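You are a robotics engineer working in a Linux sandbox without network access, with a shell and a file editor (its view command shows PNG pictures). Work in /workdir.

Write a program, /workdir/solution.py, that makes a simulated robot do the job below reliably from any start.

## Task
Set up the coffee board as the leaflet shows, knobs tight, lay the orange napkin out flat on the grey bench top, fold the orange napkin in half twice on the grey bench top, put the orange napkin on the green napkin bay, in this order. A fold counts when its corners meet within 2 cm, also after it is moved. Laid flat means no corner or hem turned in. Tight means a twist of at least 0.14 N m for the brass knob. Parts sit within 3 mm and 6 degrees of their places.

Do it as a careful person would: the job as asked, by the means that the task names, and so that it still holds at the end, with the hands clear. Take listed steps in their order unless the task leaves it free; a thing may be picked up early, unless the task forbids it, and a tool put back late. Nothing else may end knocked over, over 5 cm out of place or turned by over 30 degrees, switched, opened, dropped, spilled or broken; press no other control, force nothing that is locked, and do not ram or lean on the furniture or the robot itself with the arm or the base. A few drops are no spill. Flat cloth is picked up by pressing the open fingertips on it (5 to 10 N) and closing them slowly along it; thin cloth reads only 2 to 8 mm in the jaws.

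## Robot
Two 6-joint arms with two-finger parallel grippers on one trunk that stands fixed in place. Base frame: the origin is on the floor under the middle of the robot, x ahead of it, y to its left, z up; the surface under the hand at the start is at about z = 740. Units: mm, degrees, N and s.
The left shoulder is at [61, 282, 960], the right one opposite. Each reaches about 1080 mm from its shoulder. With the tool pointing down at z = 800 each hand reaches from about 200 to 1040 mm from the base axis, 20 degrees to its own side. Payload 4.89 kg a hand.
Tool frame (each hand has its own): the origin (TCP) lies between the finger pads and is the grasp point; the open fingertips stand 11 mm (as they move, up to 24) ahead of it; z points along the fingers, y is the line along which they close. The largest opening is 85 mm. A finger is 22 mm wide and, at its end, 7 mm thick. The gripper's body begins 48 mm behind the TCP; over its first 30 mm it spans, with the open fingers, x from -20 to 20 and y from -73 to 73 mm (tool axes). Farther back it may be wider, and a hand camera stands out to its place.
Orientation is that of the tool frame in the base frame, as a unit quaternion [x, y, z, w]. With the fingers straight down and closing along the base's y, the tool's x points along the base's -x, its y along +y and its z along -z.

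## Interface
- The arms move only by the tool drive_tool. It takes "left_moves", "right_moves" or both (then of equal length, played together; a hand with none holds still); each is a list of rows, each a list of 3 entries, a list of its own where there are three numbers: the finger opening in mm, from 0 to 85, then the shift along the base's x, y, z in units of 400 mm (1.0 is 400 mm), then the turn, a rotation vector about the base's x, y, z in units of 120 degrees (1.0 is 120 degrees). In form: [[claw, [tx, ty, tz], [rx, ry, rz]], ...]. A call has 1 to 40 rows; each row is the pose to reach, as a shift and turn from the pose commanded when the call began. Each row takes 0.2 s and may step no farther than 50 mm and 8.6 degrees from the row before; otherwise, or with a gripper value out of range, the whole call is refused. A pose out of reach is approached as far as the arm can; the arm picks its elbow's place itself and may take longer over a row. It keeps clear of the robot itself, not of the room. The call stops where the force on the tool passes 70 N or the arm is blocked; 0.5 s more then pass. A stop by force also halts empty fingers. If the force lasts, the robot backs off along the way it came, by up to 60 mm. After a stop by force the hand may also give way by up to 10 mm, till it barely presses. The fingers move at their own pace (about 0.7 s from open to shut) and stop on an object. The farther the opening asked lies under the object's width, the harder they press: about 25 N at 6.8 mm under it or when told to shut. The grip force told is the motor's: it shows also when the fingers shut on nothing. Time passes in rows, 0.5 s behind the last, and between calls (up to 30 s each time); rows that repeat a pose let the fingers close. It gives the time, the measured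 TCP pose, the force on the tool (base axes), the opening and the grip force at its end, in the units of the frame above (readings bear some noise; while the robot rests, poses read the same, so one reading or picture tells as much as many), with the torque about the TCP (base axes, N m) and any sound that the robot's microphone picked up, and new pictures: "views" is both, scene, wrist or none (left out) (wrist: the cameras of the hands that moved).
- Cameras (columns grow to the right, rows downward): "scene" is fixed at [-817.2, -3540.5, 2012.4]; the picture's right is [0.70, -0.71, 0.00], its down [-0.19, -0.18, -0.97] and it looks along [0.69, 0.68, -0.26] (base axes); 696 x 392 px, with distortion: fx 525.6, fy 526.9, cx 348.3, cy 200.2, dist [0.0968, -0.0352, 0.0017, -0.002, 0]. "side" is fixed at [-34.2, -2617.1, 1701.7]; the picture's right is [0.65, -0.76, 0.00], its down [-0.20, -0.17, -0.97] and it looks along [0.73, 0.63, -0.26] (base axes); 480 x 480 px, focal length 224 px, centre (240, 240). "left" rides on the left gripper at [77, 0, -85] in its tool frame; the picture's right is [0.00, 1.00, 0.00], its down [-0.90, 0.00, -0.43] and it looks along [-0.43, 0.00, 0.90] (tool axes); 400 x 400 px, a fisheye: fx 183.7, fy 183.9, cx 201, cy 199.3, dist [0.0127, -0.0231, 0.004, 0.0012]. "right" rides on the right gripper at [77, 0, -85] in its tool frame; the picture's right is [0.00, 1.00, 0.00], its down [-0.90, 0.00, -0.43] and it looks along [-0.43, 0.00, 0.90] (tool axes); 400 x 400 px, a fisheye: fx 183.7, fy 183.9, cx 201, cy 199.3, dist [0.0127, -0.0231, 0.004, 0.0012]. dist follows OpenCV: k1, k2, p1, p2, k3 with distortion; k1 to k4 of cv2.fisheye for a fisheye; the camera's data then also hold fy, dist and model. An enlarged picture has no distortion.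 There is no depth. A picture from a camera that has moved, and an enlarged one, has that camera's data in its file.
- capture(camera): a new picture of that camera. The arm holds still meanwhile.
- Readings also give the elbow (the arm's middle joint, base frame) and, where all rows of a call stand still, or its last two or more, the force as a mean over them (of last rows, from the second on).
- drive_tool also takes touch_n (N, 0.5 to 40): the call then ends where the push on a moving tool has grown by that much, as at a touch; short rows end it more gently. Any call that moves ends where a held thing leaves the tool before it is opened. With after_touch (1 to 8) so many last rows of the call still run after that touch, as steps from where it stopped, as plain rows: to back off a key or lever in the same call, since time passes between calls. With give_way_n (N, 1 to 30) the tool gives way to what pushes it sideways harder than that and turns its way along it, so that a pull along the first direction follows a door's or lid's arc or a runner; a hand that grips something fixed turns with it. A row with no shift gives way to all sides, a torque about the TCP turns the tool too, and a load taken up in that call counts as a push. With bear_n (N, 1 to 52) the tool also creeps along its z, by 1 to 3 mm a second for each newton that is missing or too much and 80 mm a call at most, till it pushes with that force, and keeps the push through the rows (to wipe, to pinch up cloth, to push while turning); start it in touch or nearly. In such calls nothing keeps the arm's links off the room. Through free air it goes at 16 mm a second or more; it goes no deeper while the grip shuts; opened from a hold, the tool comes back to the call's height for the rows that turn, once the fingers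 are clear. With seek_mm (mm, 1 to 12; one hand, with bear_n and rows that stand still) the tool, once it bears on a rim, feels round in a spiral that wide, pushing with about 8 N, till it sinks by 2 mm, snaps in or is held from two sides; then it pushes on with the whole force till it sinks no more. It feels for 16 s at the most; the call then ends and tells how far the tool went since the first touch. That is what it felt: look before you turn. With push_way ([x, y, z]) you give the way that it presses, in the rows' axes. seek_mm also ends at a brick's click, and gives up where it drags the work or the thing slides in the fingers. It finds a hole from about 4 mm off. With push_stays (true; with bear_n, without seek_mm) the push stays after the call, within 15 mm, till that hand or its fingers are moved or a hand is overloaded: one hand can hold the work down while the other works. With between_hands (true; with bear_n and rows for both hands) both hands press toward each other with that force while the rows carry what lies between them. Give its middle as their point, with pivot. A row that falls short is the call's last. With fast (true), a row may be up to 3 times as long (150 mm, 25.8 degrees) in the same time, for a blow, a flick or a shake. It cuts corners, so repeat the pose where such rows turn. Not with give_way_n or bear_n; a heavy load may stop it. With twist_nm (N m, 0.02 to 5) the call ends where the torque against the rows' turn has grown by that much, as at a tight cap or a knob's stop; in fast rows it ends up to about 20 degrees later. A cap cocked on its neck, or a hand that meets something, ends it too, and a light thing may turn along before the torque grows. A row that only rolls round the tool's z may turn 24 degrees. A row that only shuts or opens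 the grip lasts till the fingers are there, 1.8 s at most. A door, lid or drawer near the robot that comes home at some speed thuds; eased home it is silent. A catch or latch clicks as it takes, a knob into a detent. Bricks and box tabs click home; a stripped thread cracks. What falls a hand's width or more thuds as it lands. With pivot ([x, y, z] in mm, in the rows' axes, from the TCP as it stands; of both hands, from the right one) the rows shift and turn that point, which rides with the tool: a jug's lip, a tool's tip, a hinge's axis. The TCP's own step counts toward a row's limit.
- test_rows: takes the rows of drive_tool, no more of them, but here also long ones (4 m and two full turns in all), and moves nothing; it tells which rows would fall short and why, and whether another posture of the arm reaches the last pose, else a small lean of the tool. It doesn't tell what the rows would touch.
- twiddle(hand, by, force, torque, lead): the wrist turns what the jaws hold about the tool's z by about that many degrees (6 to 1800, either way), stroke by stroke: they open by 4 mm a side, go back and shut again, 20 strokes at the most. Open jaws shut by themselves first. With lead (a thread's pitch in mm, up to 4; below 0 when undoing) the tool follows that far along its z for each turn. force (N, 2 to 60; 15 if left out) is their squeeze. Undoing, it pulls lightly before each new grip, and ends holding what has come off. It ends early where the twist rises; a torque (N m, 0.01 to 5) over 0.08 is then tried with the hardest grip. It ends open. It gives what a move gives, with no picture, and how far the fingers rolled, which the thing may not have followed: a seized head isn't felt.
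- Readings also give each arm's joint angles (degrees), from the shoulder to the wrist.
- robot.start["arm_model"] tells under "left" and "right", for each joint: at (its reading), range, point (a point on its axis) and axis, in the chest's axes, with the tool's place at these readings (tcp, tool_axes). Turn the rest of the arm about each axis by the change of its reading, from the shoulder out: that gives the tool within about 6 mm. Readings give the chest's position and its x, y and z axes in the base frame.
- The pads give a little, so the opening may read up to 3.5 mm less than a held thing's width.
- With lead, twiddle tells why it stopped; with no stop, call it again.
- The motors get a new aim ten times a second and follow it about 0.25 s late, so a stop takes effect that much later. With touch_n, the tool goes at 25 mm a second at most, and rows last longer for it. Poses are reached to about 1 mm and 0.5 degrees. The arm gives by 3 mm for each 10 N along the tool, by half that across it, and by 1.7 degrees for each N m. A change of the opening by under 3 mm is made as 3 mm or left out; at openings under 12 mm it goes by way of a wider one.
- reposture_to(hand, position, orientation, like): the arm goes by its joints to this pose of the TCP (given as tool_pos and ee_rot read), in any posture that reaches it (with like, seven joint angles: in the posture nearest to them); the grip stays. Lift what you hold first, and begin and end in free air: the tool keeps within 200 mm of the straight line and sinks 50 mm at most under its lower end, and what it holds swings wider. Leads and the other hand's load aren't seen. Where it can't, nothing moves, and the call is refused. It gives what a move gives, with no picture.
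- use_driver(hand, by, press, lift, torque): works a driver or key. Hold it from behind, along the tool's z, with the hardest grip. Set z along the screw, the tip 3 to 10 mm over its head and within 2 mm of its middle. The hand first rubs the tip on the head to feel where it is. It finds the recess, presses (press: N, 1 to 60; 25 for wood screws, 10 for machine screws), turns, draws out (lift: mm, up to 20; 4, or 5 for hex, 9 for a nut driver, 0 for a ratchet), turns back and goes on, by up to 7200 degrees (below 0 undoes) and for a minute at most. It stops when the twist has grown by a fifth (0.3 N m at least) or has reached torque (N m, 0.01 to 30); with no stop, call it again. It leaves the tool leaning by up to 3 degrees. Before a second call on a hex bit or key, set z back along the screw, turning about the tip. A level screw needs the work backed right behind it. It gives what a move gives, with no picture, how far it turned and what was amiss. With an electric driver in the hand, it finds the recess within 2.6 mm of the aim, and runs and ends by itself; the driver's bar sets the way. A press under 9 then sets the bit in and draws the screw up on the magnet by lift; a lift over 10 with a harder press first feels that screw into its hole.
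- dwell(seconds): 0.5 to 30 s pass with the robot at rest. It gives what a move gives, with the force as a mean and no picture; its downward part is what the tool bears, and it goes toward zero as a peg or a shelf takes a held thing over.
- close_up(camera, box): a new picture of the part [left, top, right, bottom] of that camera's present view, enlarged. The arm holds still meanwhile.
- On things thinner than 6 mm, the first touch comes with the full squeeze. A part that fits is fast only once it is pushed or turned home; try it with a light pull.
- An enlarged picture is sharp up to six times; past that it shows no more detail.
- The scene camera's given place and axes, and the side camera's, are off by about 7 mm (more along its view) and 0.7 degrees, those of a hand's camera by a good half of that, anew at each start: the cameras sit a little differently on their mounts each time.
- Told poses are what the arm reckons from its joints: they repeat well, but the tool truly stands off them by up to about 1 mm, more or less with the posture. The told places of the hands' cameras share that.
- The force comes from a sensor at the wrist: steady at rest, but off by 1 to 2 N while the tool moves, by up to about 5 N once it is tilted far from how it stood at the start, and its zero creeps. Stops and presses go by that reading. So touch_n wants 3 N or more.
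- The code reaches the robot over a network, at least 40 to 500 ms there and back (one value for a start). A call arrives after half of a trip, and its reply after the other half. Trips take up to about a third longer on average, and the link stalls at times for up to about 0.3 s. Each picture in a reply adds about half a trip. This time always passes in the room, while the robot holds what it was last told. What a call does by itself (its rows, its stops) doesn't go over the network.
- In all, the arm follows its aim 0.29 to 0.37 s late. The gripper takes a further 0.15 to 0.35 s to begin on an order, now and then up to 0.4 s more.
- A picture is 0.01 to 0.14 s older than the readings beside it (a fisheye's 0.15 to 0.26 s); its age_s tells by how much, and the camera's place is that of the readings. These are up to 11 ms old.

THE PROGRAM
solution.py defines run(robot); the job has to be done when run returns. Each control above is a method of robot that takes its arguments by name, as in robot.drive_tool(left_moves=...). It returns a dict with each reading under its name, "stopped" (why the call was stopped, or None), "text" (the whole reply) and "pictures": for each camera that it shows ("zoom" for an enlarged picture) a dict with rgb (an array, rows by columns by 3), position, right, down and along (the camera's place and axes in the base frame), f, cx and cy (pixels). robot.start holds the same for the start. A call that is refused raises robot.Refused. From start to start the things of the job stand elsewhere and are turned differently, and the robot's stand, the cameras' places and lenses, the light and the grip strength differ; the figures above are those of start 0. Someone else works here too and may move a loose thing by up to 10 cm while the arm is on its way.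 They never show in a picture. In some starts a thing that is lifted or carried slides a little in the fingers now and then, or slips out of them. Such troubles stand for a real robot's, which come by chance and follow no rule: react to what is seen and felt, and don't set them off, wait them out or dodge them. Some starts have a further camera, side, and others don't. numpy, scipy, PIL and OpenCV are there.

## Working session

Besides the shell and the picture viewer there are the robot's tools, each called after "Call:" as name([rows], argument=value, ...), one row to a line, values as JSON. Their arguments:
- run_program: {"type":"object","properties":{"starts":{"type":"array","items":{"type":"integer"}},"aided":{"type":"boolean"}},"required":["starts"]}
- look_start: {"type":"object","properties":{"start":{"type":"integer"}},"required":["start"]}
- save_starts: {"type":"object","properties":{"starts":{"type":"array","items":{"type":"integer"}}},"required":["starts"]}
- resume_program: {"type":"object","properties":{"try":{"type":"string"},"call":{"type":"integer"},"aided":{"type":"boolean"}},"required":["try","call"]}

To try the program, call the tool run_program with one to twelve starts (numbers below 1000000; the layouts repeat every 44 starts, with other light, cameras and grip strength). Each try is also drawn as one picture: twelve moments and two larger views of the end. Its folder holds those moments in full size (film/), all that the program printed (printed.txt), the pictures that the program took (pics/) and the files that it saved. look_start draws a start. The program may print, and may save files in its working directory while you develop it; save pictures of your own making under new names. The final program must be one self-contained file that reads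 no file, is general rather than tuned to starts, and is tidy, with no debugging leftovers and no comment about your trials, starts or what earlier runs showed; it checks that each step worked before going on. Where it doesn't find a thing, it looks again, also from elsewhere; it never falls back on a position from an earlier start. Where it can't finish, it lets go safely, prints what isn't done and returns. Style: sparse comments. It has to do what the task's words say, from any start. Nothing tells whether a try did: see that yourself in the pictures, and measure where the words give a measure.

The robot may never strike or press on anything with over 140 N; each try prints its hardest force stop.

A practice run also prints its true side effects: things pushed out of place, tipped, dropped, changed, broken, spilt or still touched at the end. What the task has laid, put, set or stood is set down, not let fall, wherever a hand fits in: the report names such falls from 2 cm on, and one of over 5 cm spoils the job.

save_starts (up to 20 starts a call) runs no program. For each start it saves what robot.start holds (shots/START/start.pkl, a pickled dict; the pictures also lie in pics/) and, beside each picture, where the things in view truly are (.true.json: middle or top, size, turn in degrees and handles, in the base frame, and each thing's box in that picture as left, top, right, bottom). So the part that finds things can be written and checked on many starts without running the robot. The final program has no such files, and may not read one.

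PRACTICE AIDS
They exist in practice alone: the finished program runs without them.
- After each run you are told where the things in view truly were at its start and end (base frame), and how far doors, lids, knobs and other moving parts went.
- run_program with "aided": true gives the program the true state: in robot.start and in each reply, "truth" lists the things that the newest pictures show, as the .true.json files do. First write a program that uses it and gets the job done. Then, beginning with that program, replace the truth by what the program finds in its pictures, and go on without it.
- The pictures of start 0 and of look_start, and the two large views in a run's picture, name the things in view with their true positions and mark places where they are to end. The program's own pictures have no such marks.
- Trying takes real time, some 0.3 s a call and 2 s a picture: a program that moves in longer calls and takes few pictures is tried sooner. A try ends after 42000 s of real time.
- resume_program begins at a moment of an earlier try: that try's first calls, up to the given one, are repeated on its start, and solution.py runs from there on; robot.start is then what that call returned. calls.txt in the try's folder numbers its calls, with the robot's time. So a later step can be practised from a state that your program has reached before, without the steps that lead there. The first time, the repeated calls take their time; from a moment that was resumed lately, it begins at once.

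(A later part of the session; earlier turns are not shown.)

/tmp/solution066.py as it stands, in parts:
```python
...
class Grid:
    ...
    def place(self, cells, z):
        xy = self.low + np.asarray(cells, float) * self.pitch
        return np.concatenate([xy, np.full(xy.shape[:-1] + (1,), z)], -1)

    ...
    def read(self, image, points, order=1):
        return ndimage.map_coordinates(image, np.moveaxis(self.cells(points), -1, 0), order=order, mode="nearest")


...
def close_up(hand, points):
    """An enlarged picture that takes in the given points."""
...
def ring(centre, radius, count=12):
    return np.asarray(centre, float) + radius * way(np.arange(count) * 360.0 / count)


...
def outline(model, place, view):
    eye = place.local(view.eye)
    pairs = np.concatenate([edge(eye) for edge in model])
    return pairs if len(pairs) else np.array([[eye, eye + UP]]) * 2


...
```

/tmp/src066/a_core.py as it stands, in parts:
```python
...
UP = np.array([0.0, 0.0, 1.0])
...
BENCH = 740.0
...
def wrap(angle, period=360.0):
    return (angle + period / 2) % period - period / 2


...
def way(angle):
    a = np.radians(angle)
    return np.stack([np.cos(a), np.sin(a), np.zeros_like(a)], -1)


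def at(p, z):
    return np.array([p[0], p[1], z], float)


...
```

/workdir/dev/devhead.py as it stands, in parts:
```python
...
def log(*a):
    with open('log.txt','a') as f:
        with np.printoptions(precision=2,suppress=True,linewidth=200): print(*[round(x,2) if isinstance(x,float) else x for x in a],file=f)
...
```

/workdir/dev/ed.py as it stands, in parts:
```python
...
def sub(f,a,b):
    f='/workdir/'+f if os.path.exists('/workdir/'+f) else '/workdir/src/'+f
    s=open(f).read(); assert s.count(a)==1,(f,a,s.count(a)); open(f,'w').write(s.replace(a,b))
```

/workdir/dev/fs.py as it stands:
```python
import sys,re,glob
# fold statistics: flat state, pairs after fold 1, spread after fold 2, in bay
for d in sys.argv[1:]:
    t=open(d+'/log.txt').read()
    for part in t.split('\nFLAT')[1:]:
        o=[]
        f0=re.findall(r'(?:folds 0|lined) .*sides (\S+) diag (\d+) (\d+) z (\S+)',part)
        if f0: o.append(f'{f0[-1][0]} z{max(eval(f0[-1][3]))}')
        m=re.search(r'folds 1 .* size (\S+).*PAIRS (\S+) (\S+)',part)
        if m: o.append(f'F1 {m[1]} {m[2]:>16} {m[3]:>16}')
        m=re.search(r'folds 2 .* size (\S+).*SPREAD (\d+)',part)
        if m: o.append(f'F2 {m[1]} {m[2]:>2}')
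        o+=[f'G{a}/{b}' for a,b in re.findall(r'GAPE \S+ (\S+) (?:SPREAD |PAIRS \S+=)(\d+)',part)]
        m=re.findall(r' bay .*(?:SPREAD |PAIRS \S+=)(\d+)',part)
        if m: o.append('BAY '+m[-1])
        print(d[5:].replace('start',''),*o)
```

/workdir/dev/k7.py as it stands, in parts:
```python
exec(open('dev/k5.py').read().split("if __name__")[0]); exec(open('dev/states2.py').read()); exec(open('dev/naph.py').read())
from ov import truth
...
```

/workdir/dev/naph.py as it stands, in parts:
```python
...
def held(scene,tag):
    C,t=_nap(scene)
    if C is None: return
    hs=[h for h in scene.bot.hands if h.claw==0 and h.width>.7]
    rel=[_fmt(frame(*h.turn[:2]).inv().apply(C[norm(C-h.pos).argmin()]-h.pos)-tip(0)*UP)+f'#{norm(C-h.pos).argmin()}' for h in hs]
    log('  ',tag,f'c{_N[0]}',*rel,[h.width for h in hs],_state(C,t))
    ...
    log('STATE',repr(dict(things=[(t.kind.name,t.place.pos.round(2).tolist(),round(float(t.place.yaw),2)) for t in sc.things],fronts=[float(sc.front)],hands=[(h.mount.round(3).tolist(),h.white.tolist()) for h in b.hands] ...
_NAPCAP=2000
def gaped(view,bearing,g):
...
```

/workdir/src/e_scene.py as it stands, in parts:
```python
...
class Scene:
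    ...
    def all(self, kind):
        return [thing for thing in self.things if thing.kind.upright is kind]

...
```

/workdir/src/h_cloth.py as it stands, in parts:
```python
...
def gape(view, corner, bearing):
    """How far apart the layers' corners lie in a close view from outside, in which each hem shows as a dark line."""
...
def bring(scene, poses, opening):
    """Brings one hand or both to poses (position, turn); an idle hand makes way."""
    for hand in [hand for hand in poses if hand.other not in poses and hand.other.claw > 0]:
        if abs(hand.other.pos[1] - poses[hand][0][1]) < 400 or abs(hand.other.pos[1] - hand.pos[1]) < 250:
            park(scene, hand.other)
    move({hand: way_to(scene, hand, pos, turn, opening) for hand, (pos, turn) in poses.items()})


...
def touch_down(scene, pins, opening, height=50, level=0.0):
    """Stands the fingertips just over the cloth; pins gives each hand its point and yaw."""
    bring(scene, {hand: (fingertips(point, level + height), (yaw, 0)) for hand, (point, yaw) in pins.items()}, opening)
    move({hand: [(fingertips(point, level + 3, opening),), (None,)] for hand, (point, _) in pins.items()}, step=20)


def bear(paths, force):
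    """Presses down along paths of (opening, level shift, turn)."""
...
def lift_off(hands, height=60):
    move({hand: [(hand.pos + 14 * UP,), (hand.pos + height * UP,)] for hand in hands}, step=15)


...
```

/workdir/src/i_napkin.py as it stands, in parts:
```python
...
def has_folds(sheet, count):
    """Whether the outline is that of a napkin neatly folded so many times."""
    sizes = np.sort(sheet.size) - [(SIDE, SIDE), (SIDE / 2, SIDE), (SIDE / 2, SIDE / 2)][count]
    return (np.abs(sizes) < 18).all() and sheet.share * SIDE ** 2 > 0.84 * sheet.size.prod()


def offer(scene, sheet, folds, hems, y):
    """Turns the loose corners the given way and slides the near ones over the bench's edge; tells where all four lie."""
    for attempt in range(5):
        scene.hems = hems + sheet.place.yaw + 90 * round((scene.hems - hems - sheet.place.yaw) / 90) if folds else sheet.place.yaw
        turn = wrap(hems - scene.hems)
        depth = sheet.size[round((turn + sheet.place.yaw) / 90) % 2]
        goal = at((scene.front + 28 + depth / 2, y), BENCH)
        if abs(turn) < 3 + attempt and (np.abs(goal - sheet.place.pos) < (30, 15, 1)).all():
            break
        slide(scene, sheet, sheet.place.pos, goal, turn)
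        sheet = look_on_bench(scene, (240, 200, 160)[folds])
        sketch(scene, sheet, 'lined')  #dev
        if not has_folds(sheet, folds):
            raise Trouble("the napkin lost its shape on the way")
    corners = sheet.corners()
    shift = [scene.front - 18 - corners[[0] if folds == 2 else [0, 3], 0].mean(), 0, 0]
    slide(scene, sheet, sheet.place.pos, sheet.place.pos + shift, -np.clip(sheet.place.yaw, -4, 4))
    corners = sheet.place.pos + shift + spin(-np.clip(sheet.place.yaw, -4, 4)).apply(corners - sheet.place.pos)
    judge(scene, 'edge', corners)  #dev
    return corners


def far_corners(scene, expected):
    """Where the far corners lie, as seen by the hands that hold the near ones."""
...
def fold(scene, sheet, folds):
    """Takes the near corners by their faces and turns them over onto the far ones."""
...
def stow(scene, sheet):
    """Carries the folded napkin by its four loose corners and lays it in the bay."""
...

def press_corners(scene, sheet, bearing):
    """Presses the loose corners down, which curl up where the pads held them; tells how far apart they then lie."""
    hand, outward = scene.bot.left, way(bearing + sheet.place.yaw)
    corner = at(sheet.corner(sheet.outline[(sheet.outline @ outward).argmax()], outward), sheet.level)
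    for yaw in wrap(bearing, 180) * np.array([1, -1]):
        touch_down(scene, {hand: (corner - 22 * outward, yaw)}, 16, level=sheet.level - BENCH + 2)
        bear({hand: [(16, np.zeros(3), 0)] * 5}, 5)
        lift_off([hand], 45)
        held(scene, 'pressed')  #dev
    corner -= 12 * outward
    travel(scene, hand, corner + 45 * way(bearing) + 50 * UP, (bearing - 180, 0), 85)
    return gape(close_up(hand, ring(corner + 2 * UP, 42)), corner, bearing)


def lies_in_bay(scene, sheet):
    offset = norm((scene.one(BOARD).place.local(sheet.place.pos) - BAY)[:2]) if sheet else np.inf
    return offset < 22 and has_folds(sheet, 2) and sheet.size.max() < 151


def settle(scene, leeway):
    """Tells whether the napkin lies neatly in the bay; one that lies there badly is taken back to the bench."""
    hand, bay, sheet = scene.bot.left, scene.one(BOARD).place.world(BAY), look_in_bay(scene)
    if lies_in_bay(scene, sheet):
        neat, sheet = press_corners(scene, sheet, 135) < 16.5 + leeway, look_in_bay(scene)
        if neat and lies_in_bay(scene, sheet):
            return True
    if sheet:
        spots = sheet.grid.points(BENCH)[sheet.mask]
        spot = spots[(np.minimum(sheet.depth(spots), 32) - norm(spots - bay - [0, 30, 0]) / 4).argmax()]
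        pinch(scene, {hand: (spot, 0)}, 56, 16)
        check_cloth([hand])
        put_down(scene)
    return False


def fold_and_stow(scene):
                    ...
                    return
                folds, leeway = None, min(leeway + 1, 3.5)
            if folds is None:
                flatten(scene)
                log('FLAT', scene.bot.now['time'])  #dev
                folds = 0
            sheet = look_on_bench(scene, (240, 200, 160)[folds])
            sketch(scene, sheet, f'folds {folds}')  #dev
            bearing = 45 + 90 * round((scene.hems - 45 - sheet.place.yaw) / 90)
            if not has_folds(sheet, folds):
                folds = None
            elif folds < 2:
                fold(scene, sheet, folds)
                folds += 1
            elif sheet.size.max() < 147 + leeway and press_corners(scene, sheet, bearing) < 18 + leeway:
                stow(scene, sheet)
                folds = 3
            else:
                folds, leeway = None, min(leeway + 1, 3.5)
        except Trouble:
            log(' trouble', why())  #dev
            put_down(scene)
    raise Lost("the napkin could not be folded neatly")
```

```bash
cd /workdir && python3 - <<'EOF'
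import re,glob
for d in sorted(glob.glob('runs/059_*')+glob.glob('runs/06[24]_*')+glob.glob('runs/074_*')):
    t=open(d+'/log.txt').read()
    m=re.findall(r' bay .*SPREAD (\d+) xy (\d+) (\S+\]\])',t)
    f=re.findall(r'folds 2 .*SPREAD (\d+) xy (\d+)',t); l=re.findall(r'lined .*SPREAD (\d+) xy (\d+)',t)
    if len(m)>1: print(d[5:].replace('start',''),'F2',f[-1],'pressed',l[-1],'bay',m[-2],'->',m[-1][:2])
EOF
```

```text
059_22 F2 ('5', '5') pressed ('6', '6') bay ('7', '6', '[[2,0,11],[0,2,9],[-4,-2,9],[2,0,12]]') -> ('6', '6')
059_23 F2 ('12', '9') pressed ('10', '9') bay ('16', '15', '[[7,0,13],[-8,0,9],[1,-2,14],[1,0,13]]') -> ('16', '15')
059_24 F2 ('22', '22') pressed ('21', '21') bay ('11', '7', '[[2,1,18],[-4,-2,9],[2,1,10],[-2,1,9]]') -> ('8', '7')
059_25 F2 ('13', '9') pressed ('13', '9') bay ('16', '10', '[[4,3,14],[1,-5,21],[-5,3,9],[-1,0,10]]') -> ('15', '9')
059_30 F2 ('4', '3') pressed ('4', '3') bay ('12', '11', '[[3,0,21],[-7,0,15],[4,0,20],[1,0,20]]') -> ('9', '8')
059_38 F2 ('9', '9') pressed ('8', '7') bay ('13', '11', '[[0,0,13],[0,1,12],[-6,-2,10],[6,1,17]]') -> ('13', '11')
059_77 F2 ('19', '18') pressed ('20', '20') bay ('17', '17', '[[3,6,9],[3,2,10],[2,0,10],[-8,-7,12]]') -> ('16', '16')
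062_26 F2 ('21', '20') pressed ('22', '22') bay ('17', '17', '[[-5,-1,22],[-6,-4,24],[1,2,19],[9,4,26]]') -> ('14', '14')
062_42 F2 ('9', '9') pressed ('10', '10') bay ('7', '6', '[[-2,-4,12],[2,2,10],[2,2,10],[-2,0,9]]') -> ('6', '6')
062_73 F2 ('26', '23') pressed ('27', '25') bay ('26', '21', '[[6,2,32],[7,8,26],[-6,-2,33],[-6,-9,40]]') -> ('25', '21')
062_75 F2 ('18', '18') pressed ('19', '19') bay ('23', '23', '[[12,4,11],[-10,-2,9],[-6,-4,10],[4,2,9]]') -> ('24', '24')
062_80 F2 ('19', '15') pressed ('19', '16') bay ('20', '17', '[[8,5,9],[-4,-1,11],[-6,-6,20],[2,2,9]]') -> ('20', '17')
062_81 F2 ('16', '13') pressed ('16', '13') bay ('20', '18', '[[3,0,21],[-7,-3,16],[-5,-4,17],[9,6,9]]') -> ('18', '16')
062_84 F2 ('8', '8') pressed ('8', '8') bay ('12', '12', '[[2,2,12],[0,-1,14],[-6,-2,9],[4,2,12]]') -> ('11', '11')
062_85 F2 ('14', '14') pressed ('14', '14') bay ('14', '14', '[[3,0,15],[6,4,18],[-3,-1,14],[-5,-4,14]]') -> ('13', '13')
064_100 F2 ('11', '5') pressed ('12', '6') bay ('11', '5', '[[-2,-1,9],[2,-2,19],[0,3,13],[-1,0,9]]') -> ('11', '6')
064_102 F2 ('14', '7') pressed ('12', '7') bay ('15', '8', '[[2,0,9],[-1,-5,22],[-2,2,13],[2,2,9]]') -> ('16', '10')
064_103 F2 ('15', '13') pressed ('15', '14') bay ('16', '16', '[[-4,3,10],[5,-9,11],[3,3,22],[-5,3,9]]') -> ('15', '15')
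064_105 F2 ('3', '2') pressed ('4', '3') bay ('8', '8', '[[-4,-2,9],[0,1,11],[3,1,12],[1,0,14]]') -> ('7', '6')
064_106 F2 ('11', '7') pressed ('12', '8') bay ('14', '7', '[[-2,2,9],[1,-4,21],[2,3,19],[-1,-2,10]]') -> ('13', '7')
064_95 F2 ('9', '9') pressed ('8', '7') bay ('6', '5', '[[2,0,14],[-2,-1,9],[0,-2,11],[0,3,13]]') -> ('8', '6')
064_96 F2 ('14', '14') pressed ('14', '14') bay ('10', '10', '[[-2,3,11],[7,-1,12],[-2,-3,9],[-2,0,10]]') -> ('10', '10')
064_97 F2 ('9', '6') pressed ('6', '4') bay ('9', '4', '[[0,1,16],[0,0,9],[-2,-2,9],[2,0,17]]') -> ('6', '5')
064_98 F2 ('6', '3') pressed ('5', '4') bay ('11', '9', '[[-2,-2,14],[2,0,21],[4,0,21],[-4,2,14]]') -> ('10', '9')
064_99 F2 ('16', '11') pressed ('17', '12') bay ('16', '11', '[[7,-1,19],[2,4,12],[-4,2,18],[-4,-4,25]]') -> ('20', '18')
074_113 F2 ('17', '17') pressed ('17', '17') bay ('16', '15', '[[-7,-4,13],[8,-6,16],[-1,6,17],[-1,4,23]]') -> ('16', '15')
074_119 F2 ('26', '25') pressed ('28', '28') bay ('34', '34', '[[-3,3,10],[19,-11,12],[-7,1,13],[-9,8,9]]') -> ('33', '33')
074_121 F2 ('7', '7') pressed ('7', '7') bay ('9', '5', '[[0,2,19],[0,-1,15],[0,2,10],[0,-3,18]]') -> ('9', '8')
074_123 F2 ('11', '9') pressed ('11', '10') bay ('11', '10', '[[-5,-2,10],[4,2,14],[1,-1,16],[0,0,19]]') -> ('9', '9')
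074_125 F2 ('8', '7') pressed ('8', '7') bay ('5', '4', '[[1,-1,13],[-2,1,9],[0,-1,11],[0,0,12]]') -> ('5', '3')
074_127 F2 ('8', '8') pressed ('9', '8') bay ('7', '6', '[[-2,0,9],[3,-2,13],[2,3,11],[-2,-1,11]]') -> ('6', '5')
074_128 F2 ('11', '8') pressed ('10', '8') bay ('13', '6', '[[-2,3,17],[0,-1,14],[-2,-1,9],[3,-1,21]]') -> ('12', '6')
074_131 F2 ('10', '9') pressed ('9', '8') bay ('15', '13', '[[-6,-4,9],[-3,-3,11],[4,3,12],[5,3,17]]') -> ('14', '13')
```

```bash
cd /workdir && cat > /tmp/e1.py <<'EOF'
exec(open('dev/ed.py').read())
s=open('src/i_napkin.py').read()
a=s.index('def press_corners'); b=s.index('def lies_in_bay')
s=s[:a]+'''def corners_meet(scene, sheet, bearing, limit):
    """Whether the loose corners that point this way lie within the limit; if not, they get a second look after a press."""
    hand, outward = scene.bot.hands[int(wrap(bearing) < 0)], way(bearing + sheet.place.yaw)
    corner = at(sheet.corner(sheet.outline[(sheet.outline @ outward).argmax()], outward), sheet.level) - 12 * outward
    for yaws in ((), wrap(bearing, 180) * np.array([1, -1])):
        for yaw in yaws:
            touch_down(scene, {hand: (corner - 10 * outward, yaw)}, 16, level=sheet.level - BENCH + 2)
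            bear({hand: [(16, np.zeros(3), 0)] * 5}, 5)
            lift_off([hand], 45)
            held(scene, 'pressed')  #dev
        bring(scene, {hand: (corner + 45 * way(bearing) + 50 * UP, (wrap(bearing - 180), 0))}, 85)
        if gape(close_up(hand, ring(corner + 2 * UP, 42)), corner, bearing) < limit:
            return True
    return False


def is_neat(scene, sheet, folds, leeway):
    """Whether the corners of the last fold meet."""
    loose = [(), (45, -45), (0,)][folds]
    bearings = [45 + 90 * round((scene.hems + by - 45 - sheet.place.yaw) / 90) for by in loose]
    return (folds < 2 or sheet.size.max() < 147 + leeway) and all(
        corners_meet(scene, sheet, bearing, 10 + 4 * folds + leeway) for bearing in bearings)


'''+s[b:]
open('src/i_napkin.py','w').write(s)
sub('src/i_napkin.py','press_corners(scene, sheet, 135) < 16.5 + leeway, look','corners_meet(scene, sheet, 135, 16.5 + leeway), look')
sub('src/i_napkin.py','''            bearing = 45 + 90 * round((scene.hems - 45 - sheet.place.yaw) / 90)
            if not has_folds(sheet, folds):
                folds = None
            elif folds < 2:
                fold(scene, sheet, folds)
                folds += 1
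            elif sheet.size.max() < 147 + leeway and press_corners(scene, sheet, bearing) < 18 + leeway:
                stow(scene, sheet)
                folds = 3
            else:
                folds, leeway = None, min(leeway + 1, 3.5)
''','''            if not has_folds(sheet, folds):
                folds = None
            elif not is_neat(scene, sheet, folds, leeway):
                folds, leeway = None, min(leeway + 1, 3.5)
            elif folds < 2:
                fold(scene, sheet, folds)
                folds += 1
            else:
                stow(scene, sheet)
                folds = 3
''')
sub('dev/naph.py','_NAPCAP=2000','_NAPCAP=2600')
EOF
python3 /tmp/e1.py; sed -n 140,230p src/a_core.py; dev/mk.sh dev/naph.py dev/full.py
```

```text
        """Rows through the stops; a stop is (position, turn or None, opening or None)."""
        pos, turn, out = self.pos, self.turn.copy(), []
        lag = (self.rot * frame(*turn).inv()).as_rotvec()
        for k, stop in enumerate(stops):
            goal, aim, claw = (list(stop) + [None, None])[:3]
            goal = pos if goal is None else np.asarray(goal, float)
            aim = turn if aim is None else self.unwound(pos, turn, goal, (list(aim) + [0.0, 0.0])[:3])
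            self.claw = self.claw if claw is None else float(np.clip(claw, 0, 85))
            change = np.abs(aim - turn)
            upright = max(abs(aim[1]), abs(turn[1])) < 1e-6 and norm(goal - pos) < 1e-6 and not lag.any()
            angle = np.hypot(change[0] + change[2], change[1]) + np.degrees(norm(lag))
            n = int(max(1, np.ceil(norm(goal - pos) / step), np.ceil(angle / (22 if upright else 8.3))))
            n = rows[k] if rows else n
            for s in np.arange(1, n + 1) / n:
                out.append((self.claw, pos + (goal - pos) * s,
                            Rot.from_rotvec(lag * (1 - s)) * frame(*(turn + (aim - turn) * s))))
            pos, turn, lag = goal, aim, np.zeros(3)
        self.turn = turn
        return out

    def go(self, *stops, step=48.0, **options):
        return self.bot.drive({self: self.plan(stops, step)}, **options)

    def shift(self, by, rows=1, claw=None, **options):
        """A straight move counted from the commanded pose, for use in contact."""
        self.claw = self.claw if claw is None else float(np.clip(claw, 0, 85))
        moves = [[self.claw, list(np.asarray(by, float) * k / rows / 400), [0, 0, 0]] for k in range(1, rows + 1)]
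        return self.bot.call("drive_tool", **{self.name + "_moves": moves}, **options)

    def grip(self, claw):
        self.shift([0, 0, 0], 2, claw)
        return self.width


class Bot:
    def __init__(self, robot):
        self.robot, self.now = robot, dict(robot.start)
        self.left, self.right = Hand(self, "left"), Hand(self, "right")
        self.hands, self.deadline = (self.left, self.right), 9000.0

    def call(self, name, **arguments):
        if self.now["time"] > self.deadline:
            self.deadline = np.inf
            raise Lost("it takes too long")
        try:
            reply = getattr(self.robot, name)(**arguments)
        except self.robot.Refused as refusal:
            raise Trouble(f"the robot refused {name}: {refusal}") from refusal
        self.now.update(reply)
        trace(self, name, arguments, reply)  #dev
        return reply

    def drive(self, plans, on_cloth=False, **options):
        """Plays planned rows of one or both hands; cloth that brushes off a finger does not end the move."""
        base = {hand: (hand.pos, hand.rot) for hand in plans}
        total, first = max(len(rows) for rows in plans.values()), 0
        while True:
            moves, last = {hand: [] for hand in plans}, first
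            while last < total and last - first < 40:
                rows = {hand: rows[min(last, len(rows) - 1)] for hand, rows in plans.items()}
                turns = {hand: (row[2] * base[hand][1].inv()).as_rotvec(degrees=True) for hand, row in rows.items()}
                if max(norm(t) for t in turns.values()) > 168:
                    break
                for hand, row in rows.items():
                    moves[hand].append([row[0], list((row[1] - base[hand][0]) / 400), list(turns[hand] / 120)])
                last += 1
            reply = self.call("drive_tool", **{hand.name + "_moves": rows for hand, rows in moves.items()}, **options)
            brushed = re.search(r"row (\d+).*left the tool", reply["stopped"] or "")
            if on_cloth and brushed:
                first, base = min(first + int(brushed[1]), last) - 1, {hand: (hand.pos, hand.rot) for hand in plans}
            elif last >= total or reply["stopped"]:
                return reply
            else:
                first, base = last, {hand: rows[min(last, len(rows)) - 1][1:] for hand, rows in plans.items()}

    def together(self, left, right, step=48.0, **options):
        """Both hands pass their stops at the same moments."""
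        counts = []
        for k in range(1, len(left) + 1):
            lengths = []
            for hand, stops in zip(self.hands, (left, right)):
                kept = hand.turn, hand.claw
                before = len(hand.plan(stops[:k - 1], step))
                hand.turn, hand.claw = kept
                lengths.append(len(hand.plan(stops[:k], step)) - before)
                hand.turn, hand.claw = kept
            counts.append(max(lengths))
        return self.drive({self.left: self.left.plan(left, rows=counts),
                           self.right: self.right.plan(right, rows=counts)}, **options)


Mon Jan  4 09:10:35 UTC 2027
```

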